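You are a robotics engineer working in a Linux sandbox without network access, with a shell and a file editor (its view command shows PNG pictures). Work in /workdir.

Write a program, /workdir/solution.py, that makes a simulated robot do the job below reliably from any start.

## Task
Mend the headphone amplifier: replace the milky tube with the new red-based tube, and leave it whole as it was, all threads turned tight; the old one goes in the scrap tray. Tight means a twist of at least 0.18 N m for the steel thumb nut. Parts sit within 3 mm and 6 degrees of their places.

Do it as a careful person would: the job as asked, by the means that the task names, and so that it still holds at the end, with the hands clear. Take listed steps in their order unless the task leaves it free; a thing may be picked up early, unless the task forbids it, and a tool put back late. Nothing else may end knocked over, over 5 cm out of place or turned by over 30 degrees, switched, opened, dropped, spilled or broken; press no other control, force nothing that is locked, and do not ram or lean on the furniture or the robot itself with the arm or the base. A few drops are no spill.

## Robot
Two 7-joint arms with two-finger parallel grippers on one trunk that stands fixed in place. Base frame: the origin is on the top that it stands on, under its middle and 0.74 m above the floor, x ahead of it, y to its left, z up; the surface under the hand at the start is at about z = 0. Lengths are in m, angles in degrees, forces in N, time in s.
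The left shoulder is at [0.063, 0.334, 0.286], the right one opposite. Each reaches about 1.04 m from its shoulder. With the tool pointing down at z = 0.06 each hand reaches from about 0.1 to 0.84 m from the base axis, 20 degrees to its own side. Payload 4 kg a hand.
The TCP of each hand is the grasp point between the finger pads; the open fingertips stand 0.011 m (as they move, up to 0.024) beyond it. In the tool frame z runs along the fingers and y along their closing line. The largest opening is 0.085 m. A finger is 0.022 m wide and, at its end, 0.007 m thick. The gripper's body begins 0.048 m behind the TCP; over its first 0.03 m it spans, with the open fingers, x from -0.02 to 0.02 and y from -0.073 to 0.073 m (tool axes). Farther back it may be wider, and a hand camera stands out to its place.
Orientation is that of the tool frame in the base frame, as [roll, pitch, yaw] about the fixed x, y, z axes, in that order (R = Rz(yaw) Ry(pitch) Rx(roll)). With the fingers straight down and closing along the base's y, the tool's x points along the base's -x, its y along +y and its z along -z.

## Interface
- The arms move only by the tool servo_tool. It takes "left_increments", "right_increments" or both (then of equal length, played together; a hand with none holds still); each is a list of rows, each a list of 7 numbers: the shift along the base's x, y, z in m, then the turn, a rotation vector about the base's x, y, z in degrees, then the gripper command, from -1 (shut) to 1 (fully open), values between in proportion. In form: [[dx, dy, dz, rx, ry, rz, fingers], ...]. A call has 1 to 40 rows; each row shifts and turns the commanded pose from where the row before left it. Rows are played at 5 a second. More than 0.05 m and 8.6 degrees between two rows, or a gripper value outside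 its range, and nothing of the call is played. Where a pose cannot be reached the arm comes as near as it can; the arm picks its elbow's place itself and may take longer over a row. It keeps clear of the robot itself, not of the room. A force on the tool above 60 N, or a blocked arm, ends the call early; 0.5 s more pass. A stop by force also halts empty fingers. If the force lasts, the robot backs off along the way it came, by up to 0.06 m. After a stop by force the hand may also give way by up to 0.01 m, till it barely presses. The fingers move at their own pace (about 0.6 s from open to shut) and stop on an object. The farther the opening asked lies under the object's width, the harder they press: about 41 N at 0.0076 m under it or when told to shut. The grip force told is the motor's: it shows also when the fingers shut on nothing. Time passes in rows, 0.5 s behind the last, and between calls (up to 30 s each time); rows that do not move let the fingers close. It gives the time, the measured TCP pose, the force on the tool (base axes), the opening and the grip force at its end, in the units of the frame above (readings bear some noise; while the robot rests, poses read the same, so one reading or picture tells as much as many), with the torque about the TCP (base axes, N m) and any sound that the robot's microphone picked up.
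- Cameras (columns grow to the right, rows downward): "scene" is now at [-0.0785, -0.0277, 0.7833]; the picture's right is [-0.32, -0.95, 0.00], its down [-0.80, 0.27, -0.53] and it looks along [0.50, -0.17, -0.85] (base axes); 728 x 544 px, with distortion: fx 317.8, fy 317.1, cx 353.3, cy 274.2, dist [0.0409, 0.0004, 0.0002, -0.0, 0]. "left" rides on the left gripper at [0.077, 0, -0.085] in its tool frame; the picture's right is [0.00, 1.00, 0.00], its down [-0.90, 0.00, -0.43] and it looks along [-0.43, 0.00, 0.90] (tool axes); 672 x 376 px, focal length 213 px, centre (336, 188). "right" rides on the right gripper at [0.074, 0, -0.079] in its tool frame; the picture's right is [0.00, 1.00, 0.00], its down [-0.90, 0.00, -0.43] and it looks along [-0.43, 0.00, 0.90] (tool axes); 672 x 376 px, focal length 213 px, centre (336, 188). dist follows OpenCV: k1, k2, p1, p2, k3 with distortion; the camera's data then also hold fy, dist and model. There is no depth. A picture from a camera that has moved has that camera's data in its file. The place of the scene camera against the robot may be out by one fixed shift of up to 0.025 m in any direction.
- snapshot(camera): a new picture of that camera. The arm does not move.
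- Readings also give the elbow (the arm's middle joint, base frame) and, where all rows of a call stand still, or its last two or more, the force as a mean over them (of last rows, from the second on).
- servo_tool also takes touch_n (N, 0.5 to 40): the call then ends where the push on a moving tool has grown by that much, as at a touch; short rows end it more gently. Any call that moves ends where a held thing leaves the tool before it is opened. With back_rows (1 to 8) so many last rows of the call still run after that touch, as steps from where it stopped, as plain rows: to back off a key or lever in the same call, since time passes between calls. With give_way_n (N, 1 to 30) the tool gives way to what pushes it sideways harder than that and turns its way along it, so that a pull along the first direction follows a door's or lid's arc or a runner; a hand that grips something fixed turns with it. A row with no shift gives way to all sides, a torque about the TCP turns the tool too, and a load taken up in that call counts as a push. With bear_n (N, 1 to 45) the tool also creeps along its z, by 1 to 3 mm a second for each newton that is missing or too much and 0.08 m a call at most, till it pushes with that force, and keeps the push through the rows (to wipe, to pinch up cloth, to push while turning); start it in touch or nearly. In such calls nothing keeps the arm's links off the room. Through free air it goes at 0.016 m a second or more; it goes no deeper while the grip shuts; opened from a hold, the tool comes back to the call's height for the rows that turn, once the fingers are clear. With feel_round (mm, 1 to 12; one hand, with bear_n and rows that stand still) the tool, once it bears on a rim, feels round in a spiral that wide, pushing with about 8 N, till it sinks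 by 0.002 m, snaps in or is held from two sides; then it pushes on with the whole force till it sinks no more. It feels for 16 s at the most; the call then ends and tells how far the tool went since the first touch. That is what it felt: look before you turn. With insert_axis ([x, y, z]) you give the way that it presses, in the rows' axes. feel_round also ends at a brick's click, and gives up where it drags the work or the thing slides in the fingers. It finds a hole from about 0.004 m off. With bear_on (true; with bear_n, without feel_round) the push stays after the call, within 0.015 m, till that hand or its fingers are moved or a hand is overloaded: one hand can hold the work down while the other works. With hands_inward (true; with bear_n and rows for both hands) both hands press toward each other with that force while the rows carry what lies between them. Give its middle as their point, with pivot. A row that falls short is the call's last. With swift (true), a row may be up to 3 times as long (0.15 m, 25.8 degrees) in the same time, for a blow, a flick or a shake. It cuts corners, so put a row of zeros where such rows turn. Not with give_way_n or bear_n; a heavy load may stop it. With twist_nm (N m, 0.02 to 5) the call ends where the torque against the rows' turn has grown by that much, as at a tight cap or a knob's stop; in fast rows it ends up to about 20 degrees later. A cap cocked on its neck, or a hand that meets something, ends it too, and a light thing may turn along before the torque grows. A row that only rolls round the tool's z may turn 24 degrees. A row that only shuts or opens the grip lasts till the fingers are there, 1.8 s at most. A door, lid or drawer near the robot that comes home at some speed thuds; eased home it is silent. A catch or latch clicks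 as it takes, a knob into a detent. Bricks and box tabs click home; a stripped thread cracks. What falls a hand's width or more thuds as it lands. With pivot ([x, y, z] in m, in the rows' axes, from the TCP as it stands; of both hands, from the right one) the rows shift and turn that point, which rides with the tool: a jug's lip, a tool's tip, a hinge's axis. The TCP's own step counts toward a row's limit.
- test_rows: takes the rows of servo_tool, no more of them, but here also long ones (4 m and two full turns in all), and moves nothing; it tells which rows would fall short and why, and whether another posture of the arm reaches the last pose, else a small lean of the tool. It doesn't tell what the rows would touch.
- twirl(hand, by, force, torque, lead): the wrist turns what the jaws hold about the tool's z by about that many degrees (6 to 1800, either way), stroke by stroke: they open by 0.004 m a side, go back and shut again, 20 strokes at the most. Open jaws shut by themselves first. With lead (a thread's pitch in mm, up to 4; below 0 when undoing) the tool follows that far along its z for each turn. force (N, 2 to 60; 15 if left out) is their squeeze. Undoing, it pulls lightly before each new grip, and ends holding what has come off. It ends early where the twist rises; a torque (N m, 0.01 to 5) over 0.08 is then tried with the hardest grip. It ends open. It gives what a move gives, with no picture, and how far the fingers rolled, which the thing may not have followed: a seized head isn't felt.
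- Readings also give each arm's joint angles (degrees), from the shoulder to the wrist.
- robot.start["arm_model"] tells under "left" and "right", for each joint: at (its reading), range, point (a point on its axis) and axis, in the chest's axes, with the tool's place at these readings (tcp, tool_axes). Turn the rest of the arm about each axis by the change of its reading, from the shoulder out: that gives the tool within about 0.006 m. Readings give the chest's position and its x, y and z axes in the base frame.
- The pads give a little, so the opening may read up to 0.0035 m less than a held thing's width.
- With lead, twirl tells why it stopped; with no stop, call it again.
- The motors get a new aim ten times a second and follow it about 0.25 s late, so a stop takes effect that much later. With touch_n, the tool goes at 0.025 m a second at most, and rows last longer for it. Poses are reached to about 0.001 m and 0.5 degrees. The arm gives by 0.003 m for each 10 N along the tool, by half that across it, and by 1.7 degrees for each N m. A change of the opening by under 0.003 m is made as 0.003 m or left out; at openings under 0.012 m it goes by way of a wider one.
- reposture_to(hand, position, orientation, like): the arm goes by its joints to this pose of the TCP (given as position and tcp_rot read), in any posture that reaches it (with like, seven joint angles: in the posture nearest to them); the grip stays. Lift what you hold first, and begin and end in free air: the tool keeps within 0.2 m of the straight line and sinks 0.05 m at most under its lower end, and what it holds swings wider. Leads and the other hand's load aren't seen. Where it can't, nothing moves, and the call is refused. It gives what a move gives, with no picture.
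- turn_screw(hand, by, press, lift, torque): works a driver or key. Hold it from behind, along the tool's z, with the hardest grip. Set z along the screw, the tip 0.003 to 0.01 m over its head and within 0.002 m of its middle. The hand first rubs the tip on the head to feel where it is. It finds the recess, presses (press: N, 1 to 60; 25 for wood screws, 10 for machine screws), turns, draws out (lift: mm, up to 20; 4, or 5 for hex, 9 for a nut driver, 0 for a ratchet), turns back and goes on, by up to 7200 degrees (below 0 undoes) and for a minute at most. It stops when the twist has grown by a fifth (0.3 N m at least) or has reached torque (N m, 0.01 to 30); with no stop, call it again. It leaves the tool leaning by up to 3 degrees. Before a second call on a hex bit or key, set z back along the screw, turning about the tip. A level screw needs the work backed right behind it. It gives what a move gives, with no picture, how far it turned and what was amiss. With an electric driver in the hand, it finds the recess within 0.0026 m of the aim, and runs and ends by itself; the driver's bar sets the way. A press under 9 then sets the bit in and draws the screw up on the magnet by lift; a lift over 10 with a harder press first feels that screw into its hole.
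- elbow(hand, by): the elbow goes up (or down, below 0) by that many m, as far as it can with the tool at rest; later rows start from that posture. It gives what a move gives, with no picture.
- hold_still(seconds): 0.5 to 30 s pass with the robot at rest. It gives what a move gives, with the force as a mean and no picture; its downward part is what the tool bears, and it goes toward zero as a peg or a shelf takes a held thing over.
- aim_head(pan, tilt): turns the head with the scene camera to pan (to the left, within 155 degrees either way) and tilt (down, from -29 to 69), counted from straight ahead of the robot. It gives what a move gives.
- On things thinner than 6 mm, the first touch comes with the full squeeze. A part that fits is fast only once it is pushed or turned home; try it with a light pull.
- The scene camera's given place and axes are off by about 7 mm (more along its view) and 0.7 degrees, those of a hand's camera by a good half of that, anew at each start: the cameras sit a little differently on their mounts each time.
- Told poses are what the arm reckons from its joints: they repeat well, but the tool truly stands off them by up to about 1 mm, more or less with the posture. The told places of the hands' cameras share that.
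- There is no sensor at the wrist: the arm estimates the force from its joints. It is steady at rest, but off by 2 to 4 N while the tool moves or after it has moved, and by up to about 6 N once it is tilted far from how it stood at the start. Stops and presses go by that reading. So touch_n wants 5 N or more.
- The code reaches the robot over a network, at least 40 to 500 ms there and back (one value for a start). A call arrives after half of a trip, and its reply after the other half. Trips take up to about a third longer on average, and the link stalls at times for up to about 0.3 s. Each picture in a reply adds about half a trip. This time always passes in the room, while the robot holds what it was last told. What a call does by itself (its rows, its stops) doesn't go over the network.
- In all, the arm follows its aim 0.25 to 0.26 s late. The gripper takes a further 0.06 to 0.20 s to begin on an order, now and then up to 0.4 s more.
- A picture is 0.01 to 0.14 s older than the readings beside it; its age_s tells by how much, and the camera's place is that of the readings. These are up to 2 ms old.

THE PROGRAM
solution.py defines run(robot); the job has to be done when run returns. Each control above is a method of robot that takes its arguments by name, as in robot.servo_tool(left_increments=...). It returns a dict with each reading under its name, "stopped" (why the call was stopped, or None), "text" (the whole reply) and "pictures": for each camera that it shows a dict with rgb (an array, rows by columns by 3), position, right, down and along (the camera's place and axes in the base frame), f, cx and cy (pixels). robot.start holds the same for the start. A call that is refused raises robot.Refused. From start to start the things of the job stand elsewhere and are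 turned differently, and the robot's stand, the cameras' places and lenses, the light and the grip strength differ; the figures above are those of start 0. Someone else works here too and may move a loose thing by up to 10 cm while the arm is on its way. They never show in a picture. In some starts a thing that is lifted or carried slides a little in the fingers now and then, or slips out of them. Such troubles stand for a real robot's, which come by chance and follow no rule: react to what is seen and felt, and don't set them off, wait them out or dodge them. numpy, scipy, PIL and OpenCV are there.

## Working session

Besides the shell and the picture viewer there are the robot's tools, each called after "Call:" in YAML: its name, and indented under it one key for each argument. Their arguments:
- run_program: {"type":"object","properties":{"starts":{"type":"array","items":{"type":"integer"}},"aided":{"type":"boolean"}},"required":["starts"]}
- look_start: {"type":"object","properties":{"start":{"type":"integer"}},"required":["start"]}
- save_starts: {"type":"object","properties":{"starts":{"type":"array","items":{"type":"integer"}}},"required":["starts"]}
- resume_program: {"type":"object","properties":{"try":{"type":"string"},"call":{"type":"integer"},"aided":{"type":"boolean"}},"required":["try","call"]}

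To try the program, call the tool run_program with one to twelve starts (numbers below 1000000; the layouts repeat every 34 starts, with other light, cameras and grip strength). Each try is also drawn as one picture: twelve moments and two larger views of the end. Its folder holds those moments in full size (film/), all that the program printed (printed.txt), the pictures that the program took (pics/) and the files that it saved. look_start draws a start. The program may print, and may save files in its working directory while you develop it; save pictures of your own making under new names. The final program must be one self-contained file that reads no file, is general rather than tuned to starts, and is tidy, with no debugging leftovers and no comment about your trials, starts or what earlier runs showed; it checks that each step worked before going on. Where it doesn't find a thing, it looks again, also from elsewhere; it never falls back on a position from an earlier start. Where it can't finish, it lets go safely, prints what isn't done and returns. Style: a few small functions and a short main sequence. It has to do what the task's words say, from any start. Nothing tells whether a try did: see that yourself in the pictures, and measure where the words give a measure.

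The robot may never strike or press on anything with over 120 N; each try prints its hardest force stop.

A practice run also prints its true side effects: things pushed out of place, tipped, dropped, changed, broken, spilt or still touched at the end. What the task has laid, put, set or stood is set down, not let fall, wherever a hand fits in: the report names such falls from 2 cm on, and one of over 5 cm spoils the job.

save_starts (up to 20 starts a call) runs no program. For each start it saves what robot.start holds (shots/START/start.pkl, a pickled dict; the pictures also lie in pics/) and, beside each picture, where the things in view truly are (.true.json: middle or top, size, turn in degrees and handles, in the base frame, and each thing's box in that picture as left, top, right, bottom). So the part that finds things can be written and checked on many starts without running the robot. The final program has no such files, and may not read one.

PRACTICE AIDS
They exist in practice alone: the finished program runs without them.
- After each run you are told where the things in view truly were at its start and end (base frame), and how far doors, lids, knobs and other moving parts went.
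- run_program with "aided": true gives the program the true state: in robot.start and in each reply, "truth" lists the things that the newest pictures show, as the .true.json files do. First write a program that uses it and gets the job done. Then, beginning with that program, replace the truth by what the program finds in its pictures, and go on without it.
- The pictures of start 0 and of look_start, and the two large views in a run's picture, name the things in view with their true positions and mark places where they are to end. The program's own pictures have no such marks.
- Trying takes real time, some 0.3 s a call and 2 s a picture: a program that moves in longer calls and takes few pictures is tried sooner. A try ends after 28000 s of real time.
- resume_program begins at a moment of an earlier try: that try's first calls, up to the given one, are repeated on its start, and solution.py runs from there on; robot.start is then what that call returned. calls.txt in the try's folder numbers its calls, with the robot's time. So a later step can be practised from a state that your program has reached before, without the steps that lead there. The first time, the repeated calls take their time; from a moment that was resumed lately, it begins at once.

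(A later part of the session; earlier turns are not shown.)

```bash
cd /workdir && cat src/a_head.py src/b_parts.py src/c_vision.py
```

```text
"""Mend the headphone amplifier: swap its milky tube for the new red-based one.

Poses are 4 x 4 matrices, lengths are metres and angles are degrees. The amplifier's
frame lies on the table under the middle socket, x along the cage, y to the rear.
"""
from contextlib import suppress
from copy import copy
from dataclasses import dataclass
from itertools import chain, islice, product
from operator import itemgetter

import cv2
import numpy as np
from scipy.optimize import differential_evolution
from scipy.spatial.transform import Rotation

inv, norm, last = np.linalg.inv, np.linalg.norm, itemgetter(-1)


class Trouble(Exception):
    """A step did not work."""


# ---------------------------------------------------------------- poses

def pose(x=0.0, y=0.0, z=0.0, yaw=0.0, pitch=0.0, roll=0.0):
    frame = np.eye(4)
    if yaw or pitch or roll:
        frame[:3, :3] = Rotation.from_euler("xyz", [roll, pitch, yaw], degrees=True).as_matrix()
    frame[:3, 3] = x, y, z
    return frame


def moved(frame, shift=(0, 0, 0), turn=(0, 0, 0)):
    """The frame shifted along, and turned about, the base's axes."""
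    frame = frame.copy()
    frame[:3, :3] = cv2.Rodrigues(np.radians(turn))[0] @ frame[:3, :3]
    frame[:3, 3] += shift
    return frame


def raised(frame, by):
    return moved(frame, (0, 0, by))


def step_between(a, b):
    """The shift and the turn that take frame a to frame b."""
    return b[:3, 3] - a[:3, 3], Rotation.from_matrix(b[:3, :3] @ a[:3, :3].T).as_rotvec(degrees=True)


def placed(frame, points):
    return points @ frame[:3, :3].T + frame[:3, 3]


def wrapped(angle):
    return (angle + 180) % 360 - 180


def heading(vector):
    return np.degrees(np.arctan2(vector[1], vector[0]))


def downward(x=0.0, y=0.0, z=0.0, yaw=0.0, pitch=0.0, roll=0.0):
    """A tool pose with the fingers down and the camera on the side of yaw.

    Pitch leans the hand toward its camera, roll along the fingers' closing line.
    """
    return pose(x, y, z, yaw, pitch, roll) @ np.diag([1.0, -1, -1, 1])


# ---------------------------------------------------------------- what things look like

def ring(radius, *heights, x=0.0, y=0.0):
    angles = np.radians(np.arange(0, 360, 10))
    return np.array([[x + radius * np.cos(a), y + radius * np.sin(a), z] for z in heights for a in angles])


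def block(length, width, *heights, x=0.0, y=0.0):
    return np.array([[x + i * length / 2, y + j * width / 2, z] for z in heights for i in (-1, 1) for j in (-1, 1)])


def rounded(corners, radius):
    ball = np.vstack([ring(np.cos(a), np.sin(a))[::3] for a in np.radians(np.arange(-90, 91, 30))])
    inner = corners - radius * np.sign(corners - corners.mean(0))
    return (inner[:, None] + radius * ball).reshape(-1, 3)


def bright(rgb):
    return rgb.mean(-1)


def dark(rgb):
    return -rgb.mean(-1)


def red(rgb):
    return 0.5 * np.maximum(rgb[..., 0] - 2 * rgb[..., 1] + rgb[..., 1:].min(-1), 0)


def not_red(rgb):
    return -red(rgb)


def blue(rgb):
    return 0.5 * (rgb[..., 2] - rgb[..., 0])


def orange(rgb):
    return 0.25 * (rgb[..., 0] - rgb[..., 2])


ANY = None
POST, BOARD_TOP, GREY_RING = 0.072, 0.010, (0.248, -0.013)

NUTS_ON = [(ring(0.0126, 0.166, x=x), bright) for x in (-POST, POST)]
CAGE_ON = [(block(0.178, 0.056, 0.151), ANY), (block(0.178, 0.056, 0.059, 0.151), dark)]
CHASSIS = [(rounded(block(0.0695, 0.0473, 0.05, 0.115, x=x, y=0.0784), 0.006), dark) for x in (-0.05, 0.05)] + [
    (rounded(block(0.22, 0.1483, 0.01, 0.0598, y=0.033), 0.003), bright)]
MAT = [(block(0.5705, 0.26, BOARD_TOP, y=0.077), dark)]
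WHOLE = NUTS_ON + CAGE_ON + CHASSIS + MAT
TRAY = [(rounded(block(0.13, 0.10, 0.0, 0.025), 0.005), orange)]
NUT = [(ring(0.0032, 0.015), dark), (ring(0.0126, 0.015), bright)]
HEAD = ring(0.0128, 0.004, 0.015)
TUMBLED_NUT = ((90, [(HEAD[HEAD[:, 0] < -0.008], bright), (HEAD, bright), (ring(0.006, 0, 0.004), bright)]),
               (180, [(ring(0.0032, 0, 0.0001), dark), (ring(0.0126, 0.004, 0.0041), bright)]))
CAGE = [(block(0.178, 0.056, 0.092), ANY), (block(0.178, 0.056, 0, 0.092), ANY)]
BAR = [(block(0.162, 0.018, 0, 0.008), blue)]
SHIELD = [(ring(0.0085, 0.076), ANY), (ring(0.019, 0.076), ANY), (ring(0.019, 0, 0.076), ANY)]
TUMBLED_SHIELD = ((90, [(ring(0.019, 0, 0.076), bright)]), (180, [(ring(0.0175, 0, 0.0001), dark), SHIELD[2]]))
DOME = np.vstack([ring(0.0128, 0.058, 0.062), ring(0.007, 0.071)])
TUBE = [(DOME, ANY), (ring(0.014, 0.009, 0.028), red)]
LYING_TUBE = [(ring(0.014, 0.028), not_red), TUBE[1]]
OUTPUT_TUBES = [ring(0.015, 0.06, 0.131, x=x) for x in (-0.042, 0.042)]
FITTINGS = [(DOME + [x, 0, 0.06], ANY) for x in (-0.042, 0.042)] + [(ring(0.004, 0.06, 0.159, x=x), ANY) for x in (-POST, POST)]


def fingertip(opening):
    return 0.0245 - 1.85 * opening**2


def fingers(opening):
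    """The corners of both fingers, and of the palm, in the tool frame."""
    tip, pad = fingertip(opening), opening / 2
    finger = np.vstack([block(0.023, 0.009, tip, tip - 0.04, y=pad + 0.0045),
                        block(0.026, 0.02, tip - 0.05, y=pad + 0.02),
                        block(0.04, 0.055, -0.075, y=0.045)])
    return [finger, finger * [1, -1, 1], block(0.04, 0.06, -0.06, -0.075)]


def hand_balls(opening):
    """Balls (x, y, z, radius) that cover the hand and the wrist, in the tool frame."""
    tip, pad = fingertip(opening), opening / 2
    half = [(*corner, 0) for corner in block(0.022, 0.007, tip, tip - 0.015, y=pad + 0.0035)] + [
        (0, pad + 0.01, tip - 0.033, 0.015), (0, pad + 0.018, tip - 0.051, 0.018), (0, 0.05, -0.075, 0.025),
        (0.08, 0, -0.09, 0.03), (-0.045, 0, -0.085, 0.02), (0.052, 0.025, -0.155, 0.028),
        (0, 0, -0.11, 0.045), (0, 0, -0.17, 0.06), (0, 0, -0.24, 0.06), (0, 0, -0.31, 0.06)]
    return np.vstack([half, np.multiply(half, [1, -1, 1, 1])])


# ---------------------------------------------------------------- seeing

NEAR, FAR = (6, 4, 3, 2, 1.5, 1.5), (10, 8, 6, 4, 3, 2, 1.5, 1.5)


class View:
    """A picture, its camera, and a mask of the pixels in which something else is in the way."""

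    def __init__(self, picture, mount=np.eye(4)):
        self.told = pose(*picture["position"])
        self.told[:3, :3] = Rotation.from_matrix(np.transpose([picture[k] for k in ("right", "down", "along")])).as_matrix()
        self.mount = mount
        self.focal = np.array([picture["f"], picture.get("fy", picture["f"])])
        self.centre = np.array([picture["cx"], picture["cy"]])
        self.bend = picture.get("dist", (0, 0))[:2]
        self.rgb = cv2.GaussianBlur(np.float32(picture["rgb"]), (0, 0), 0.7)
        self.hidden = np.ones(self.rgb.shape[:2], np.uint8)
        self.hidden[3:-3, 3:-3] = 0
        self.busy = 0 * self.hidden

    @property
    def eye(self):
        return (self.told @ self.mount)[:3, 3]

    def pixels(self, points, nudge=np.eye(4)):
        seen = placed(inv(self.told @ self.mount @ nudge), points)
        flat = seen[..., :2] / np.maximum(seen[..., 2:], 0.01)
        square = (flat**2).sum(-1, keepdims=True)
        return np.float32(flat * (1 + self.bend[0] * square + self.bend[1] * square**2) * self.focal + self.centre)

    def plan(self, centre, height, cells, cell):
        """The plane at this height as seen from above, and where it is in plain view."""
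        grid = np.mgrid[-cells:cells + 1, -cells:cells + 1].T * cell + centre[:2]
        pixels = self.pixels(np.dstack([grid, np.full(grid.shape[:2], height)]))
        return sampled(self.rgb, pixels), sampled(self.hidden, pixels) == 0

    def hull(self, points):
        """A mask of the pixels that a convex body covers."""
        mask, hull = 0 * self.hidden, cv2.convexHull(self.pixels(points).clip(-1e4, 1e4).round().astype(np.int32))
        return cv2.polylines(cv2.fillConvexPoly(mask, hull, 1), [hull], True, 1, 4)

    def without(self, *bodies):
        view = copy(self)
        view.hidden = np.max([self.hidden, *map(self.hull, bodies)], 0)
        return view


def sampled(image, pixels):
    return cv2.remap(image, np.float32(pixels), None, cv2.INTER_LINEAR, borderMode=cv2.BORDER_REPLICATE)


def outline(corners, flat, spacing):
    """Points spaced along the outline of a convex body whose corners appear at flat, and its outward normals there."""
    first = cv2.convexHull(np.float32(flat), returnPoints=False)[:, 0]
    second = np.roll(first, -1)
    sides = flat[second] - flat[first]
    ends = np.r_[0, norm(sides, axis=1).cumsum()]
    count = int(np.clip(ends[-1] / spacing, 12, 200))
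    side, share = divmod(np.interp((np.arange(count) + 0.5) * ends[-1] / count, ends, np.arange(len(ends))), 1)
    side, share = side.astype(int), share[:, None]
    normals = sides[side, ::-1] * [1, -1]
    return corners[first[side]] * (1 - share) + corners[second[side]] * share, normals / norm(normals, axis=1)[:, None]


def edges(view, shapes, frame, reach):
    """Looks, up to reach pixels away, for the edges of the shapes, of which each hides those after it.

    Returns for each visible outline point its place in the frame, its normal, the pixel of the
    nearest strong edge and how clear that edge is, from 0 to 1.
    """
    mask, steps, found = view.hidden.copy(), np.arange(-reach - 1, reach + 1.1, 0.5), [np.zeros((0, 8))]
    for corners, tone in shapes:
        if np.ptp(corners[:, 2]) == 0 and placed(inv(frame), view.eye)[2] < corners[0, 2]:
            continue
        points, normals = outline(corners, view.pixels(placed(frame, corners)), 3)
        pixels = view.pixels(placed(frame, points))
        visible = sampled(mask, pixels[None])[0] == 0
        mask |= view.hull(placed(frame, corners))
        line = pixels[:, None] + steps[:, None] * normals[:, None]
        before, after = (sampled(view.rgb, line + sign * normals[:, None, ::-1] * [1, -1]) for sign in (-1, 1))
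        if tone:
            before, after = tone(before), tone(after)
        rise, drift = -np.gradient(before + after, axis=1), (after - before) / 2
        if not tone:
            rise, drift = norm(rise, axis=2) / 1.7, norm(drift, axis=2) / 1.7
        rows, peak = np.arange(len(points)), 1 + (rise * np.exp(-(steps / (reach + 1))**2))[:, 1:-1].argmax(1)
        low, top, high = (rise[rows, peak + k] for k in (-1, 0, 1))
        offset = steps[peak] + np.clip((high - low) / np.maximum(4 * (2 * top - low - high), 1e-6), -0.5, 0.5)
        clear = np.maximum(top, 0)**2 / (top**2 + 4 * drift[rows, peak]**2 + 4)
        found.append(np.c_[points, normals, pixels + offset[:, None] * normals, clear][visible])
    return np.hsplit(np.vstack(found), [3, 5, 7])


def nudge(values):
    return pose(*values[:3], *values[:2:-1])


def fit(views, shapes, frame, slack, mount_slack=(0,) * 6, reaches=NEAR):
    """Fits the outlines to the pictures' edges.

    The slack tells how far the frame may be off along and about its x, y and z. Returns the
    frame, the correction of the camera's mount and the share of the outlines that was seen.
    """
    scale, state = np.r_[slack, mount_slack], np.zeros(12)

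    def errors(state):
        now, mount = frame @ nudge((state * scale)[:6]), nudge((state * scale)[6:])
        return np.concatenate([((view.pixels(placed(now, points), mount) - pixels) * normals).sum(1)
                               for view, (points, normals, pixels, _) in zip(views, found)])

    mounts = [view.mount for view in views]
    for reach in reaches:
        for view, mount in zip(views, mounts):
            view.mount = mount @ nudge((state * scale)[6:])
        found = [edges(view, shapes, frame @ nudge((state * scale)[:6]), reach) for view in views]
        for view, mount in zip(views, mounts):
            view.mount = mount
        clear = np.vstack([item[3] for item in found])[:, 0]
        error = errors(state)
        slopes = np.transpose([(errors(state + 0.01 * unit) - error) / 0.01 if size else 0 * error for unit, size in zip(np.eye(12), scale)])
        for _ in range(4):
            weight = clear / (1 + (3 * error / reach)**2)**2
            step = -np.linalg.solve(slopes.T * weight @ slopes + np.eye(12), slopes.T * weight @ error + state)
            state, error = state + step, error + slopes @ step
    support = (clear / (1 + error**4)).sum() / (len(clear) + 5)
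    return frame @ nudge((state * scale)[:6]), nudge((state * scale)[6:]), support


def search(view, shapes, frame, radius, turns=(0,), cell=0.0015, count=4):
    """The likeliest frames within radius of the given one, turned about the vertical by one of turns."""
    bodies = [placed(frame, corners) - [*frame[:2, 3], 0] for corners, _ in shapes]
    inner, border = int(radius / cell), int(max(norm(body[:, :2], axis=1).max() for body in bodies) / cell) + 2
    size, scores = 2 * inner + 1, np.zeros((len(turns), 2 * inner + 1, 2 * inner + 1), np.float32)
    for body, (_, tone) in zip(bodies, shapes):
        points, normals = outline(body, body[:, :2] / (1 - body[:, 2:]), 4 * cell)
        plan, visible = view.plan(frame[:3, 3], points[:, 2].mean(), inner + border, cell)
        plan = cv2.GaussianBlur((tone or bright)(plan), (0, 0), 1)
        fall = -np.gradient(plan, axis=1) - 1j * np.gradient(plan, axis=0)
        power = 1 if tone else 2
        fall = np.complex64((fall / np.hypot(abs(fall), 2 / power**2))**power * visible)
        for score, turn in zip(scores, np.exp(1j * np.radians(turns))):
            for place, normal in zip(points[:, :2] @ [1, 1j] * turn / cell, normals @ [1, 1j] * turn):
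                column, row = border + round(place.real), border + round(place.imag)
                score += (fall[row:row + size, column:column + size] * np.complex64(normal.conjugate()**power)).real
    frames = []
    for _ in range(count):
        turn, row, column = np.unravel_index(scores.argmax(), scores.shape)
        frames.append(moved(frame, ((column - inner) * cell, (row - inner) * cell, 0), (0, 0, turns[turn])))
        scores[max(turn - 3, 0):turn + 4, max(row - 6, 0):row + 7, max(column - 6, 0):column + 7] = -np.inf
    return frames


def redness(rgb):
    return np.clip(red(rgb) / (bright(rgb) + 10) / 0.4 - 0.2, 0, 1)


def red_patches(view, centre, radius, height):
    """The middles of the red patches that are about as large as the base of a tube."""
    cells, cell = int(radius / 0.001), 0.001
    plan, visible = view.plan(centre, height, cells, cell)
    mask = cv2.morphologyEx(np.uint8((redness(plan) > 0.55) & visible), cv2.MORPH_CLOSE, np.ones((5, 5)))
    for contour in cv2.findContours(mask, cv2.RETR_EXTERNAL, cv2.CHAIN_APPROX_NONE)[0]:
        sides, area = cv2.minAreaRect(contour)[1], cv2.moments(contour)
        if 7 < min(sides) < 42 and 20 < max(sides) < 95 and area["m00"] > 80:
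            yield np.r_[centre[:2] + (np.array([area["m10"], area["m01"]]) / area["m00"] - cells) * cell, height]


def tube_match(view, patch, yaw, pitch):
    """Where the base's middle is if a tube turned this way makes the red patch, how red its base is and how glassy its bulb."""
    frame, side = pose(*patch, yaw, pitch), ring(0.014, *np.linspace(-0.0095, 0.0095, 9))
    facing = np.maximum((side * [1, 1, 0]) @ frame[:3, :3].T @ (view.eye - patch), 1e-12)
    rays = placed(frame, side) - view.eye
    frame[:3, 3] += patch - view.eye - np.average(rays * (patch[2] - view.eye[2]) / rays[:, 2:], 0, facing)
    base = np.average(redness(sampled(view.rgb, view.pixels(placed(frame, side))[None]))[0], 0, facing)
    glass = view.pixels(placed(frame, np.mgrid[0:1, -0.012:0.0121:0.002, 0.02:0.051:0.002][:, 0].T))
    steps = abs(np.diff(np.log(bright(sampled(view.rgb, glass)) + 10), axis=1)) * (sampled(view.hidden | view.busy, glass) == 0)[:, 1:]
    return frame[:3, 3], base, 10 * np.minimum(steps, 0.1).mean()
```

```bash
cd /workdir && cat src/d_arm.py src/e_bench.py
```

```text
# ---------------------------------------------------------------- arms

UPPER_ARM, FOREARM, HAND = 0.4208, 0.3144, 0.3095
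WIDEST = 0.085


class Arm:
    """One arm: its last readings, its camera's correction, its load and the TCP's pose in the load's frame."""

    def __init__(self, robot, side):
        self.robot, self.side = robot, side
        self.sign = 1 if side == "left" else -1
        self.shoulder = np.array([0.06, 0.33 * self.sign, 0]) + robot.start["chest position"]
        self.rest = downward(0.12, 0.66 * self.sign, 0.36, 80 * self.sign)
        self.reply, self.opening, self.mount = robot.start, WIDEST, np.eye(4)
        self.load = self.hold = None

    def reading(self, name):
        return np.array(self.reply[f"{self.side}_{name}"], float)

    @property
    def tcp(self):
        return pose(*self.reading("position"), *self.reading("tcp_rot")[::-1])

    @property
    def carried(self):
        return self.tcp @ inv(self.hold)

    def height(self, goal):
        """How far the load is above the goal."""
        return self.carried[2, 3] - goal[2, 3]

    def look(self):
        view = View(self.robot.snapshot(camera=self.side)["pictures"][self.side], self.mount)
        return view.without(*(placed(self.tcp, corners) for corners in fingers(self.reading("grip_width"))))

    def facing(self, point):
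        """The hand's yaw over this point at which the wrist is in the middle of its range."""
        return heading(point - self.shoulder)

    def joints(self, tcp):
        """The joint angles for a pose with the elbow up; not a number where the arm is too long or short."""
        wrist = tcp[:3, 3] - HAND * tcp[:3, 2] - self.shoulder
        span = norm(wrist)
        if not 0.24 < span < 0.731:
            return np.full(7, np.nan)
        lift = np.arccos(wrist[2] / span) - np.arccos((UPPER_ARM**2 + span**2 - FOREARM**2) / (2 * UPPER_ARM * span))
        bend = np.arccos((span**2 - UPPER_ARM**2 - FOREARM**2) / (2 * UPPER_ARM * FOREARM))
        lift, bend, swing = np.degrees(lift), np.degrees(bend), heading(wrist)
        hand = inv(pose(yaw=swing, pitch=lift + bend)) @ tcp @ np.diag([-1, -1, 1, 1])
        twist, tilt, roll = Rotation.from_matrix(hand[:3, :3]).as_euler("ZYZ", degrees=True)
        return np.array([-self.sign * swing, lift, 0, bend, self.sign * twist, tilt, self.sign * roll])

    def strain(self, *poses):
        """How near the poses bring the elbow or the wrist to the end of its range, which is at 1."""
        angles = np.array([self.joints(tcp)[3:] for tcp in poses])
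        return np.nan_to_num(abs(angles - [75, 0, 60, 0]) / [70, 130, 57, 175], nan=2).max()

    def line(self, start, end, step=0.04):
        """Poses along a straight line, rolled the way round that the wrist's range allows."""
        axis = np.cross(start[:3, 2], end[:3, 2])
        lean = axis / max(norm(axis), 1e-9) * np.degrees(np.arctan2(norm(axis), start[:3, 2] @ end[:3, 2]))
        shift = end[:3, 3] - start[:3, 3]
        unrolled = moved(start, shift, lean)
        roll = heading(unrolled[:3, :3].T @ end[:3, 0])
        first, second = self.joints(start), self.joints(unrolled)
        if np.isfinite(first + second).all():
            wrist = self.sign * (first[6] + wrapped(second[6] - first[6])) + roll
            roll += wrapped(wrist) - wrist
        count = int(np.ceil(max(norm(shift) / step, np.hypot(norm(lean), roll) / 8, 1)))
        return [moved(start, shift * t, lean * t) @ pose(yaw=roll * t) for t in np.arange(1, count + 1) / count]

    def rows(self, poses):
        rows, aim = [], self.tcp
        for target in poses:
            shift, turn = step_between(aim, target)
            rows.append([*shift.round(4), *turn.round(1)])
            aim = moved(aim, rows[-1][:3], rows[-1][3:])
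        return rows

    def increments(self, rows):
        return {f"{self.side}_increments": [[*map(float, row), 2 * self.opening / WIDEST - 1] for row in rows]}

    def can_follow(self, corners):
        """Asks the robot whether straight lines through these poses are within reach and clear of itself."""
        poses = []
        for start, end in zip([self.tcp, *corners], corners):
            poses += self.line(start, end)[::-1][::6][::-1]
        return "every row is in reach" in self.robot.test_rows(**self.increments(self.rows(poses)))["text"]

    def play(self, rows, **options):
        """Plays the rows. Returns True if the touch or twist that was asked for ended them."""
        for first in range(0, len(rows), 40):
            self.reply = self.robot.servo_tool(**self.increments(rows[first:first + 40]), **options)
            stopped = self.reply["stopped"] or ""
            if self.load and ("left the tool" in stopped or self.reading("grip_width") < self.load.size[1] - 0.005):
                part, self.load = self.load, None
                part.frame, part.seated, part.fallen = pose(*self.carried[:2, 3], 0, heading(self.carried[:3, 0])), False, True
                raise Trouble(f"the {part.name} slipped out of the fingers")
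            if "asked" in stopped or "feel_round" in options:
                return True
            if stopped or "out of reach" in self.reply["text"]:
                raise Trouble(stopped or f"the {self.side} arm fell short")
        return False

    def move(self, target, step=0.04, **options):
        return self.play(self.rows(self.line(self.tcp, target, step)), **options)

    def settle(self, target):
        """Moves, and corrects what the arm's servo leaves over."""
        for _ in range(4):
            shift, turn = step_between(self.tcp, target)
            if norm(shift * [1, 1, 0.4]) < 0.0006 and norm(turn) < 0.8:
                break
            share = 0.7 if norm(shift) < 0.002 and norm(turn) < 2 else 1
            self.move(moved(self.tcp, shift * share, turn * share), 0.02)

    def grip(self, opening):
        """Sets the fingers' opening, and returns the width between them."""
        self.opening = opening
        self.play([[0] * 6])
        return float(self.reading("grip_width"))

    def roll(self, by, rise=0.0, opening=None, **options):
        """Rolls the hand about the vertical, after setting the fingers' opening if one is given."""
        count, pause = int(abs(by) / 22.6) + 1, opening not in (None, self.opening)
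        self.opening = opening if pause else self.opening
        return self.play([[0] * 6] * pause + [[0, 0, round(rise / count, 4), 0, 0, by / count]] * count, **options)

    def raise_elbow(self):
        if abs(self.reading("joint angles")[2]) > 30:
            self.reply = self.robot.elbow(hand=self.side, by=0.3)

    def reposture(self, target):
        angles = Rotation.from_matrix(target[:3, :3]).as_euler("xyz", degrees=True).tolist()
        self.reply = self.robot.reposture_to(hand=self.side, position=target[:3, 3].tolist(),
                                             orientation=angles, like=self.joints(target).tolist())


# ---------------------------------------------------------------- the bench

@dataclass(eq=False)
class Part:
    """A thing on the bench. Its frame lies in the middle of its foot."""

    name: str
    shapes: list
    size: tuple
    grip: float = 0.0
    seat: np.ndarray = None
    entry: float = 0.0
    frame: np.ndarray = None
    seated: bool = False
    fallen: bool = False
    tumbled: tuple = ()
    walls: tuple = ()

    @property
    def round(self):
        return self.size[0] == self.size[1]

    @property
    def tilt(self):
        return 90 * round(np.arccos(np.clip(self.frame[2, 2], -1, 1)) / (np.pi / 2))

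    @property
    def upright(self):
        return self.tilt == 0

    @property
    def foot(self):
        """The frame, in its own, of the end that it stands on."""
        return pose(z=self.size[2], pitch=180) if self.tilt == 180 else pose()

    @property
    def other_ways_up(self):
        """The tilts that it may have after a fall, each with what it then looks like."""
        return self.tumbled if self.fallen and not self.seated else ()

    @property
    def open(self):
        return self.size[1] + 0.018

    @property
    def shut(self):
        return self.size[1] - 0.008

    @property
    def turns(self):
        """The turns about its own axis that leave it as it is."""
        return [pose(yaw=yaw) for yaw in (0, 180, 90, -90, 30, -30, 60, -60, 120, -120, 150, -150)[:12 if self.round else 2]]

    def box(self):
        return placed(self.frame, block(*self.size[:2], 0, self.size[2]))

    def balls(self, frame, widths=(0, 1)):
        """Points along the edges and the middle of the part's box, as balls without a radius."""
        length, width, height = self.size
        points = np.vstack([block(length * i, width * j, 0, height) for i in (0.2, 0.6, 1) for j in widths])
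        return np.c_[placed(frame, points), np.zeros(len(points))]


def boxes(frame, *entries):
    return [(frame @ pose(x, y), size) for x, y, *size in entries]


def gap(balls, solids):
    """The least distance between the balls and the boxes."""
    frames, sizes = inv([frame for frame, _ in solids]), np.array([size for _, size in solids])[..., None]
    local = frames[:, :3, :3] @ balls[:, :3].T + frames[:, :3, 3:]
    beyond = abs(local - sizes * [[0], [0], [0.5]]) - sizes / 2 - [[0.003], [0.003], [0]]
    return (norm(np.maximum(beyond, 0), axis=1) + np.minimum(beyond.max(1), 0) - balls[:, 3]).min()


class Bench:
    """Where everything is, as far as it has been seen, and the ways that keep clear of it."""

    def __init__(self, robot):
        self.robot = robot
        self.arms = [Arm(robot, side) for side in ("left", "right")]
        self.arm = self.busy = self.board = None
        self.body = boxes(pose(), (-0.04, 0, 0.14, 0.05, 0.12), (-0.08, 0, 0.12, 0.05, 0.8)) + [
            (pose(*arm.shoulder[:2], 0, yaw), (0.106, 0.04, 0.6)) for arm in self.arms for yaw in (0, 45, 90, 135)]
        self.amp = Part("amplifier", CHASSIS, (0.22, 0.148, 0.06))
        self.tray = Part("scrap tray", TRAY, (0.13, 0.10, 0.025), walls=(
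            (-0.063, 0, 0.004, 0.1, 0.025), (0.063, 0, 0.004, 0.1, 0.025), (0, -0.048, 0.13, 0.004, 0.025), (0, 0.048, 0.13, 0.004, 0.025)))
        self.nuts = [Part(f"{side} thumb nut", NUT, (0.026, 0.026, 0.015), 0.026, pose(x, 0, 0.151), seated=True, tumbled=TUMBLED_NUT)
                     for side, x in (("left", -POST), ("right", POST))]
        self.cage = Part("cage", CAGE, (0.178, 0.056, 0.092), 0.086, pose(z=0.059), 0.011, seated=True)
        self.bar = Part("retainer bar", BAR, (0.162, 0.018, 0.008), 0.025, pose(z=0.138), 0.021, seated=True)
        self.shield = Part("shield", SHIELD, (0.038, 0.038, 0.076), 0.073, pose(z=0.059), 0.028, seated=True, tumbled=TUMBLED_SHIELD)
        self.old = Part("milky tube", TUBE, (0.026, 0.026, 0.071), 0.062, pose(z=0.060), seated=True)
        self.new = Part("new tube", TUBE, (0.026, 0.026, 0.071), 0.062, pose(z=0.060), 0.008)
        self.parts = [self.tray, *self.nuts, self.cage, self.bar, self.shield, self.old, self.new]
        self.cage_spot, self.clutter = None, []

    @property
    def helper(self):
        return self.arms[self.arm is self.arms[0]]

    def lay_out(self, frame):
        """Puts the board round the amplifier, and the tray where to begin looking for it."""
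        self.board, self.tray.frame = frame, frame @ pose(-0.218, -0.008, BOARD_TOP)
        self.update(self.amp, frame)

    def update(self, part, frame):
        part.frame = frame
        for other in self.parts:
            if other.seated:
                other.frame = self.amp.frame @ other.seat

    def shapes(self, part):
        """What the part looks like; the amplifier with all that sits on it."""
        if part is not self.amp:
            return part.shapes
        return [(placed(other.seat, corners), tone) for other in self.parts if other.seated
                for corners, tone in other.shapes] + FITTINGS + CHASSIS

    def floor(self, points, part=None):
        """The height of the table, board, tray, chassis or transformers under the points, or of the part's seat."""
        levels = [(self.board, 0.077, (0.29, 0.135), BOARD_TOP), (self.tray.frame, 0, (0.06, 0.045), 0.014),
                  (self.amp.frame, 0.033, (0.11, 0.074), 0.06), (self.amp.frame, 0.078, (0.085, 0.024), 0.115)]
        if part is not None:
            levels.append((self.amp.frame, 0, (0.089, 0.028), part.seat[2, 3]))
        return np.max([top * (abs(placed(inv(frame), points)[..., :2] - [0, y]) < half).all(-1) for frame, y, half, top in levels], 0)

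    def things(self, *ignored):
        """Boxes round the parts, the output tubes, the posts, the grey ring, the chassis and the transformers."""
        solids = [solid for part in self.parts if part.frame is not None and part not in ignored
                  for solid in boxes(part.frame, *part.walls or [(0, 0, *part.size)])]
        solids += boxes(self.amp.frame, *[(x, 0, 0.03, 0.03, 0.131) for x in (-0.042, 0.042)],
                        *[(x, 0, 0.01, 0.01, 0.159) for x in (-POST, POST)])
        solids += boxes(self.amp.frame, (0, 0.033, *self.amp.size), (0, 0.078, 0.17, 0.047, 0.114))
        return solids + boxes(self.board, (*GREY_RING, 0.044, 0.044, 0.022))

    def kept_free(self, part):
        """Boxes round the places where the part must not be left: over the sockets, and for the nuts the cage's spot."""
        saved = self.cage.seated and self.cage_spot is not None and part in self.nuts
        return boxes(self.amp.frame, (0, 0, 0.214, 0.084, 0.2)) + [(self.cage_spot, self.cage.size)] * saved

    def solids(self, *ignored):
        """The things, the robot, the board and the space behind it where the leaflet leans."""
        leaflet = boxes(self.board @ pose(0.35, 0.215, roll=-25), (0, 0.15, 0.55, 0.3, 0.3))
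        return self.things(*ignored) + self.body + boxes(self.board, (0, 0.077, 0.575, 0.265, BOARD_TOP)) + leaflet

    def room(self, arm, tcp, opening, solids):
        """How much room the hand has at this pose; less than none if the arm does not reach it."""
        balls = hand_balls(opening)
        balls[:, :3] = placed(tcp, balls[:, :3])
        return min((balls[:, 2] - balls[:, 3]).min(), gap(balls, solids), 0.1 * (0.995 - arm.strain(tcp)))

    def fits(self, arm, tcp, opening, *ignored):
        return arm.strain(tcp) < 0.98 and self.room(arm, tcp, opening, self.solids(*ignored)) > 0.0015

    def route(self, arm, start, end, load=None, hold=None):
        """The corners of a free way up, across and down; None if there is none."""
        high, solids = max(0.22, 0.195 + load.grip if load else 0), self.solids(load)
        stops = [downward(*frame[:2, 3], high, arm.facing(frame[:3, 3])) for frame in (start, self.amp.frame, end)]
        hubs = [moved(tcp, stops[1][:3, 3] - tcp[:3, 3]) for tcp in (start, end)]
        for via, height in product(([], stops[1:2], hubs[:1], hubs[1:], hubs, stops[::2], stops), (high, 0.13)):
            up, over = (raised(tcp, max(height - tcp[2, 3], 0)) for tcp in (start, end))
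            corners = [up, *via, over]
            poses = (tcp for a, b in zip(corners, corners[1:]) for tcp in arm.line(a, b)[::-1])
            if (start[2, 3] > height or arm.strain(up) < 0.98) and arm.strain(over, *via) < 0.98 and all(
                    self.room(arm, tcp, 0.044, solids) > 0.001 and (not load or gap(load.balls(tcp @ inv(hold)), solids) > 0.003)
                    for tcp in poses):
                return [*corners, end]
        return None

    def travel(self, arm, end):
        corners = self.route(arm, arm.tcp, end, arm.load, arm.hold)
        if corners is None:
            raise Trouble(f"the {arm.side} hand has no free way")
        for corner in corners:
            shift, turn = step_between(arm.tcp, corner)
            if norm(shift) > 0.003 or norm(turn) > 1:
                arm.move(corner, 0.02 if arm.load else 0.04)
            if corner is corners[0]:
                arm.raise_elbow()

    def ready(self, arm):
        """A pose high over the table, between the arm's shoulder and the amplifier."""
        yaw = arm.facing(self.amp.frame[:3, 3])
        return pose(*arm.shoulder[:2], 0.34, yaw) @ downward(0.38)

    def use(self, arm):
        """Gives the table to this arm, or to none, and sends the others to their rest."""
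        if self.busy not in (arm, None):
            self.travel(self.busy, self.ready(self.busy))
            self.busy.reposture(self.busy.rest)
        if arm not in (self.busy, None):
            arm.reposture(self.ready(arm))
        self.busy = arm

    def free_spots(self, part, *ignored):
        """Frames with room round the part, the handiest first.

        The flat bar is easiest to take from the transformers. The nuts are not carried over the gaps round these.
        """
        taken, spots = self.things(part, *ignored) + self.kept_free(part) + self.clutter + [(self.tray.frame, self.tray.size)], []
        for x, y, yaw in product(np.arange(-0.26, 0.27, 0.015), np.arange(-0.02, 0.2, 0.015), [0] if part.round else [0, 90]):
            spot = self.board @ pose(x, y, BOARD_TOP, yaw)
            away, apart = (norm(spot[:2, 3] - arm.shoulder[:2]) for arm in (self.arm, self.helper))
            if 0.25 < away < 0.66 and (abs(part.balls(inv(self.board) @ spot)[:, :2] - [0, 0.077]) < [0.28, 0.125]).all():
                room = gap(part.balls(spot), taken)
                crosses = part in self.nuts and (abs(np.linspace(part.seat[:2, 3], (x, y)) - [0, 0.08]) < [0.1, 0.05]).all(1).any()
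                if room > 0.008:
                    spots.append((spot, abs(away - 0.37) + 12 * max(0.035 - room, 0) + 6 * max(0.155 - apart, 0) + 0.3 * crosses))
        shelf = self.amp.frame @ pose(0, 0.078, 0.115)
        return [shelf] * bool(part is self.bar and gap(part.balls(shelf), taken) > 0) + [spot for spot, _ in sorted(spots, key=last)]
```

```bash
cd /workdir && cat src/f_finding.py src/h_main.py
```

```text
# ---------------------------------------------------------------- finding things

SEEN, CLEARLY_SEEN = 0.25, 0.4


def masked(bench, view, part, frame):
    """The view without what stands higher than the part would at this frame.

    Steel parts on their sides look too much like the chassis, so they are sought on the open mat only.
    """
    if part is bench.amp:
        return view.without(*(other.box() for other in bench.parts[1:] if other.frame is not None and not other.seated))
    top = 0 if part.other_ways_up and abs(frame[2, 2]) < 0.5 else part.balls(frame)[:, 2].max()
    return view.without(*(placed(other, block(*size[:2], max(top - other[2, 3], 0), size[2]))
                          for other, size in bench.things(part) if other[2, 3] + size[2] > top + 0.004))


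def standing(bench, view, part, radius, tilt=0, shapes=None):
    """The frame with this tilt, near the part's last one, that fits the picture best, and how well it does."""
    shapes, lies, middle = shapes or bench.shapes(part), tilt == 90, pose(z=part.size[2] / 2)
    slack = (0, 0.004, 0.004, 6, 0, 0) if lies else (0.004, 0.004, 0, 0, 0, 0 if part.round else 3)

    def floor(frame):
        return part.frame[2, 3] if part.seat is None else bench.floor((frame @ middle)[:3, 3], part)

    def grounded(frame, level):
        yaw = heading(frame[:3, 2] if lies else frame[:3, 0] * np.sign(frame[2, 2]))
        return pose(*(frame @ middle)[:2, 3], level + part.size[0 if lies else 2] / 2, yaw, tilt) @ inv(middle)

    def fitted(frame):
        frame = grounded(frame, floor(frame))
        return fit([masked(bench, view, part, frame)], shapes, frame, slack)[::2]

    found = [fitted(part.frame)]
    turns = np.arange(0, 360, 10) if lies else (0,) if part.round else np.arange(-42, 43, 3) if part.seat is None else np.arange(-90, 90, 3)
    levels = {part.frame[2, 3]} if part.seat is None else {BOARD_TOP, 0.06, 0.115, round(part.seat[2, 3], 2)}
    for level in levels if radius and found[0][1] < 0.55 else []:
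        start = grounded(part.frame, level)
        found += [fitted(frame) for frame in search(masked(bench, view, part, start), shapes, start, radius, turns)
                  if abs(floor(frame) - level) < 0.015
                  and (part is bench.amp or gap(part.balls(raised(frame, 0.002), [1]), bench.things(part)) > -0.008)]
    return max(found, key=lambda item: item[1] + 0.08 * (item is found[0]))


def resting(bench, base, yaw):
    """The frame of a tube that lies with its base's middle over this point, perhaps across the board's edge."""
    along = np.arange(-0.017, 0.05, 0.002)
    radii = np.select([along < -0.0095, along < 0.0095], [0.009, 0.014], 0.013)
    least = bench.floor(placed(pose(*base, yaw), along[:, None] * [1, 0, 0])) + radii
    slope = min(np.arange(-0.3, 0.3, 0.02), key=lambda slope: (least - slope * (along - 0.016)).max())
    return pose(*base[:2], (least - slope * along).max(), yaw, 90 - np.degrees(slope)) @ pose(z=-0.0185)


def refit_tube(bench, view, tube, frame):
    """The frame near this one, standing or lying like it, that fits the picture best, and how well it does."""
    if frame[2, 2] > 0.8:
        frame = pose(*frame[:2, 3], bench.floor(frame[:3, 3]))
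        return fit([masked(bench, view, tube, frame)], TUBE, frame, (0.004, 0.004, 0, 0, 0, 0))[::2]
    frame = resting(bench, placed(frame, np.array([0, 0, 0.0185])), heading(frame[:3, 2]))
    return fit([masked(bench, view, tube, frame)], LYING_TUBE, frame, (0, 0.004, 0.004, 6, 0, 0))[::2]


def tubes(bench, view, tube, centre, radius):
    """The frames of the red-based tubes in the picture, each with how well it fits."""
    for x, y, length, width in ((0, -0.056, 0.58, 0.005), (0, 0.21, 0.58, 0.005), (-0.288, 0.077, 0.005, 0.27), (0.288, 0.077, 0.005, 0.27)):
        view.busy |= view.hull(placed(bench.board, block(length, width, 0, BOARD_TOP, x=x, y=y)))
    for patch in red_patches(view, centre, radius, 0.019):
        ray = patch + (view.eye - patch) * np.arange(0.12, -0.01, -0.001)[:, None] / (view.eye[2] - patch[2])
        patch = ray[np.argmax(ray[:, 2] < bench.floor(ray) + 0.0155)]
        matches = {yaw: tube_match(view, patch, yaw, 90) for yaw in range(0, 360, 5)}
        yaw = max(matches, key=lambda yaw: matches[yaw][1] + 0.25 * matches[yaw][2])
        lying, support = refit_tube(bench, view, tube, resting(bench, matches[yaw][0], yaw))
        yield max((lying, min(support, matches[yaw][2])), refit_tube(bench, view, tube, pose(*tube_match(view, patch, 0, 0)[0])), key=last)


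def locate(bench, arm, part, radius=0.13, least=SEEN):
    """Looks for the part round its last place, not minding its twin or the grey ring. Returns whether it was seen.

    The frame of a round part is set square to the board, so that the fingers fit between it and a wall.
    """
    part = bench.amp if part.seated else part
    view = arm.look().without(placed(bench.board, ring(0.022, BOARD_TOP, 0.022) + [*GREY_RING, 0]),
                              *(twin.box() for twin in bench.parts if twin.shapes is part.shapes and twin is not part))
    if part.shapes is TUBE:
        found = [refit_tube(bench, view, part, part.frame), *tubes(bench, view, part, part.frame[:3, 3], radius)]
    else:
        found = [standing(bench, view, part, radius, *way) for way in ((), *part.other_ways_up)]
    frame, support = max(found, key=last)
    if part.round and frame[2, 2] > 0.8:
        frame[:3, :3] = max(bench.board @ part.turns, key=lambda square: square[:3, 0] @ frame[:3, 0])[:3, :3]
    if support > least:
        bench.update(part, frame)
    return support > least


def visit(bench, arm, tcp):
    """Brings the hand to this pose if it can go there with room to spare. Tells whether it is there."""
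    with suppress(Trouble, bench.robot.Refused):
        corners = bench.route(arm, arm.tcp if arm is bench.busy else bench.ready(arm), tcp)
        if corners and bench.room(arm, tcp, WIDEST, bench.body) > 0.008:
            bench.use(arm)
            if arm.can_follow(corners):
                bench.travel(arm, tcp)
                return True
    return False


def lookouts(bench, arm, point):
    """Brings the hand to one pose after the other from which its camera sees the point."""
    poses = (downward(*point[:2], 0.22, arm.facing(point) + yaw) @ pose(x=-back)
             for back, yaw in product((-0.04, 0.03, 0.1, 0.15), (0, 90, -90, 130, -130)))
    return (tcp for tcp in poses if visit(bench, arm, tcp))


def look_closer(bench, arm, part):
    """Looks at a fallen part from as low as there is room, to tell which way up it is. Returns whether it was seen."""
    middle = placed(part.frame, np.array([0, 0, part.size[2] / 2]))
    for height, yaw in product((0.07, 0.1, 0.13, 0.16), (0, 90, -90)):
        tcp = downward(*middle[:2], middle[2] + height, arm.facing(middle) + yaw) @ pose(x=-0.04)
        if bench.room(arm, tcp, arm.opening, bench.solids()) > 0.01 and visit(bench, arm, tcp):
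            break
    return locate(bench, arm, part, 0.06, CLEARLY_SEEN)


def find(bench, part):
    """Looks for the part from one side after the other."""
    expected = part.frame
    for arm in sorted(bench.arms, key=lambda arm: arm is not bench.arm):
        for count, _ in enumerate(islice(lookouts(bench, arm, expected[:3, 3]), 4)):
            if locate(bench, arm, part, 0.13 + 0.05 * count) and (not part.other_ways_up or look_closer(bench, arm, part)):
                return
            part.frame = expected
    raise Trouble(f"the {part.name} was not found")


def scene_views(robot):
    for pan in (0, 35, -35):
        robot.aim_head(pan=pan, tilt=69)
        yield View(robot.snapshot(camera="scene")["pictures"]["scene"])


def close_views(bench, arm):
    """Pictures of the amplifier from above and from three sides. The first one improves its frame."""
    views = []
    for x, y, z, yaw in ((0, 0.02, 0.3, 0), (-0.04, 0, 0.23, -100), (0.08, 0.06, 0.23, 100), (0.06, 0, 0.23, 0)):
        point = placed(bench.board, np.array([x, y, z]))
        if visit(bench, arm, downward(*point, arm.facing(point) + yaw)):
            views.append(arm.look())
            if len(views) == 1:
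                bench.lay_out(search(views[0], WHOLE, bench.board, 0.06, np.arange(-4, 5), 0.002, 1)[0])
    return views


def calibration(views, frame, shift):
    """The amplifier's frame and the camera's mount that fit the pictures, starting from this shift of the camera, and how well."""
    for view in views:
        view.mount = pose(*shift)
    frame = moved(frame, views[0].told[:3, :2] @ shift * [1, 1, 0])
    frame, mount, support = fit(views, WHOLE, frame, (0.01, 0.01, 0, 0, 0, 3), (0.004, 0.004, 0.008, 0.7, 0.7, 0.7), FAR)
    return frame, pose(*shift) @ mount, support


def survey(bench):
    """Finds the amplifier, first with the head and then with the better arm, whose camera it calibrates. Returns the pictures."""
    for arm in bench.arms:
        arm.reposture(arm.rest)
    views = [arm.look() for arm in bench.arms]
    for scene in scene_views(bench.robot):
        rough = search(scene, NUTS_ON + CHASSIS + MAT, pose(0.35), 0.5, np.arange(0, 360, 3), 0.005, 3)
        rough, _, support = max((fit([scene], WHOLE, frame, (0.02, 0.02, 0.02, 0, 0, 3), reaches=FAR) for frame in rough), key=last)
        if support < 0.5:
            continue
        bench.lay_out(raised(rough, -rough[2, 3]))
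        bench.arm = min(bench.arms, key=lambda arm: abs(norm(rough[:2, 3] - arm.shoulder[:2]) - 0.44))
        close = close_views(bench, bench.arm)
        fits = [calibration(close, bench.board, shift) for shift in product((0, -0.009, 0.009), repeat=2) if len(close) > 1]
        frame, mount, support = max(fits, key=last, default=(None, None, 0))
        if support > 0.62:
            for camera in (bench.arm, *close):
                camera.mount = mount
            scene.told = frame @ inv(rough) @ scene.told
            bench.lay_out(frame)
            return close + [scene] + views
        bench.use(None)
    raise Trouble("the amplifier was not found")


def more_views(bench):
    """Further pictures of the table, from the head and from both hands."""
    bench.use(None)
    yield from scene_views(bench.robot)
    for arm, x, y in product(bench.arms, (-0.35, 0, 0.35), (-0.12, 0.15)):
        for _ in islice(lookouts(bench, arm, placed(bench.board, np.array([x, y, 0]))), 1):
            yield arm.look()


def find_new_tube(bench, views):
    """Goes through the pictures for red patches, and looks at each from close by."""
    tried = []
    for view in chain(views, more_views(bench)):
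        view = view.without(bench.tray.box(), *(placed(frame, block(*size[:2], 0, size[2])) for frame, size in bench.things(bench.new)))
        for frame, support in sorted(tubes(bench, view, bench.new, bench.board[:3, 3], 0.6), key=last, reverse=True):
            if support > 0.12 and all(norm(frame[:3, 3] - point) > 0.05 for point in tried):
                tried.append(frame[:3, 3])
                bench.new.frame = frame
                with suppress(Trouble):
                    return find(bench, bench.new)
                bench.new.frame = None
    raise Trouble("the new tube was not found")


# ---------------------------------------------------------------- the job

def in_words(function):
    return function.__name__.replace("_", " ")


def bring(bench, part, goals):
    """Takes the part and brings it to one of the goals, or to a better place to start from."""
    plans = ((arm, aim, plan(bench, arm, part, aim, *how)) for arm, aim, *how in choices(bench, part, goals))
    arm, aim, found = next(filter(last, plans), (None, None, None))
    if found is None:
        raise Trouble(f"there is no way to move the {part.name}")
    goal, hold = found
    take(bench, arm, part, hold)
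    if aim is in_its_seat:
        check_hold(arm, arm.look(), arm.hold, 0)
    elif part.seated and part in bench.nuts:
        unscrew(bench, arm, part)
        arm.hold = hold
    part.seated = False
    arm.move(raised(arm.tcp, 0.025), 0.004)
    if aim is not in_its_seat:
        set_down(bench, arm, goal)
    else:
        (start_thread if part in bench.nuts else put_in)(bench, arm, goal)


def unload(bench):
    """Leaves what the hand holds in its seat, or else sets it down on the mat or right below."""
    arm = bench.busy
    if arm is None or arm.load is None:
        return
    if arm.load.seated:
        return let_go(bench, arm, arm.load.frame)
    found = plan(bench, arm, arm.load, on_the_mat)
    if found:
        return set_down(bench, arm, found[0])
    arm.move(raised(arm.tcp, -arm.carried[2, 3]), 0.005, touch_n=8)
    let_go(bench, arm, arm.carried)


def arrived(bench, part, goals):
    """Looks for the part, and tells whether it is at one of the goals."""
    for thing in [bench.tray] * (goals is in_the_tray) + [part]:
        if thing.other_ways_up or not (locate(bench, bench.busy, thing) and thing.upright):
            find(bench, thing)
    if goals is in_its_seat or part.seated:
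        return part.seated and goals is in_its_seat
    balls = part.balls(part.frame)
    if goals is in_the_tray:
        return (abs(placed(inv(bench.tray.frame), balls[:, :3].mean(0))[:2]) < [0.052, 0.038]).all()
    return part.upright and gap(balls, bench.kept_free(part)) > 0.001


def transfer(bench, part, goals):
    """Brings the part to one of the goals, and starts over after a mishap."""
    for attempt in range(12):
        try:
            unload(bench)
            if attempt and arrived(bench, part, goals):
                return
            bring(bench, part, goals)
        except (Trouble, bench.robot.Refused) as trouble:
            print("Trying again:", trouble)
    raise Trouble(f"the {part.name} could not be put {in_words(goals)}")


def stand_the_new_tube_up(bench):
    find_new_tube(bench, survey(bench))
    transfer(bench, bench.new, on_the_mat)


def open_the_amplifier(bench):
    bench.cage_spot, _ = plan(bench, bench.arm, bench.cage, on_the_mat) or (None, None)
    for part in (*bench.nuts, bench.cage, bench.bar, bench.shield):
        transfer(bench, part, on_the_mat)


def scrap_the_milky_tube(bench):
    find(bench, bench.tray)
    transfer(bench, bench.old, in_the_tray)


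def put_the_new_tube_in(bench):
    transfer(bench, bench.new, in_its_seat)


def close_the_amplifier(bench):
    for part in (bench.shield, bench.bar, bench.cage):
        transfer(bench, part, in_its_seat)


def screw_both_nuts_tight(bench):
    loose = []
    for nut in bench.nuts:
        transfer(bench, nut, in_its_seat)
        if not tighten(bench, nut):
            loose.append(f"the {nut.name} does not get tight")
    if loose:
        raise Trouble(" and ".join(loose))


def run(robot):
    bench = Bench(robot)
    to_do = [stand_the_new_tube_up, open_the_amplifier, scrap_the_milky_tube,
             put_the_new_tube_in, close_the_amplifier, screw_both_nuts_tight]
    try:
        while to_do:
            to_do[0](bench)
            del to_do[0]
        print("Done: the new tube is in, both thumb nuts are tight and the milky tube lies in the scrap tray.")
    except (Trouble, robot.Refused) as trouble:
        print(f"Stopped: {trouble}. Not done: {', '.join(map(in_words, to_do))}.")
    with suppress(Trouble, robot.Refused):
        unload(bench)
    with suppress(Trouble, robot.Refused):
        bench.use(None)
```

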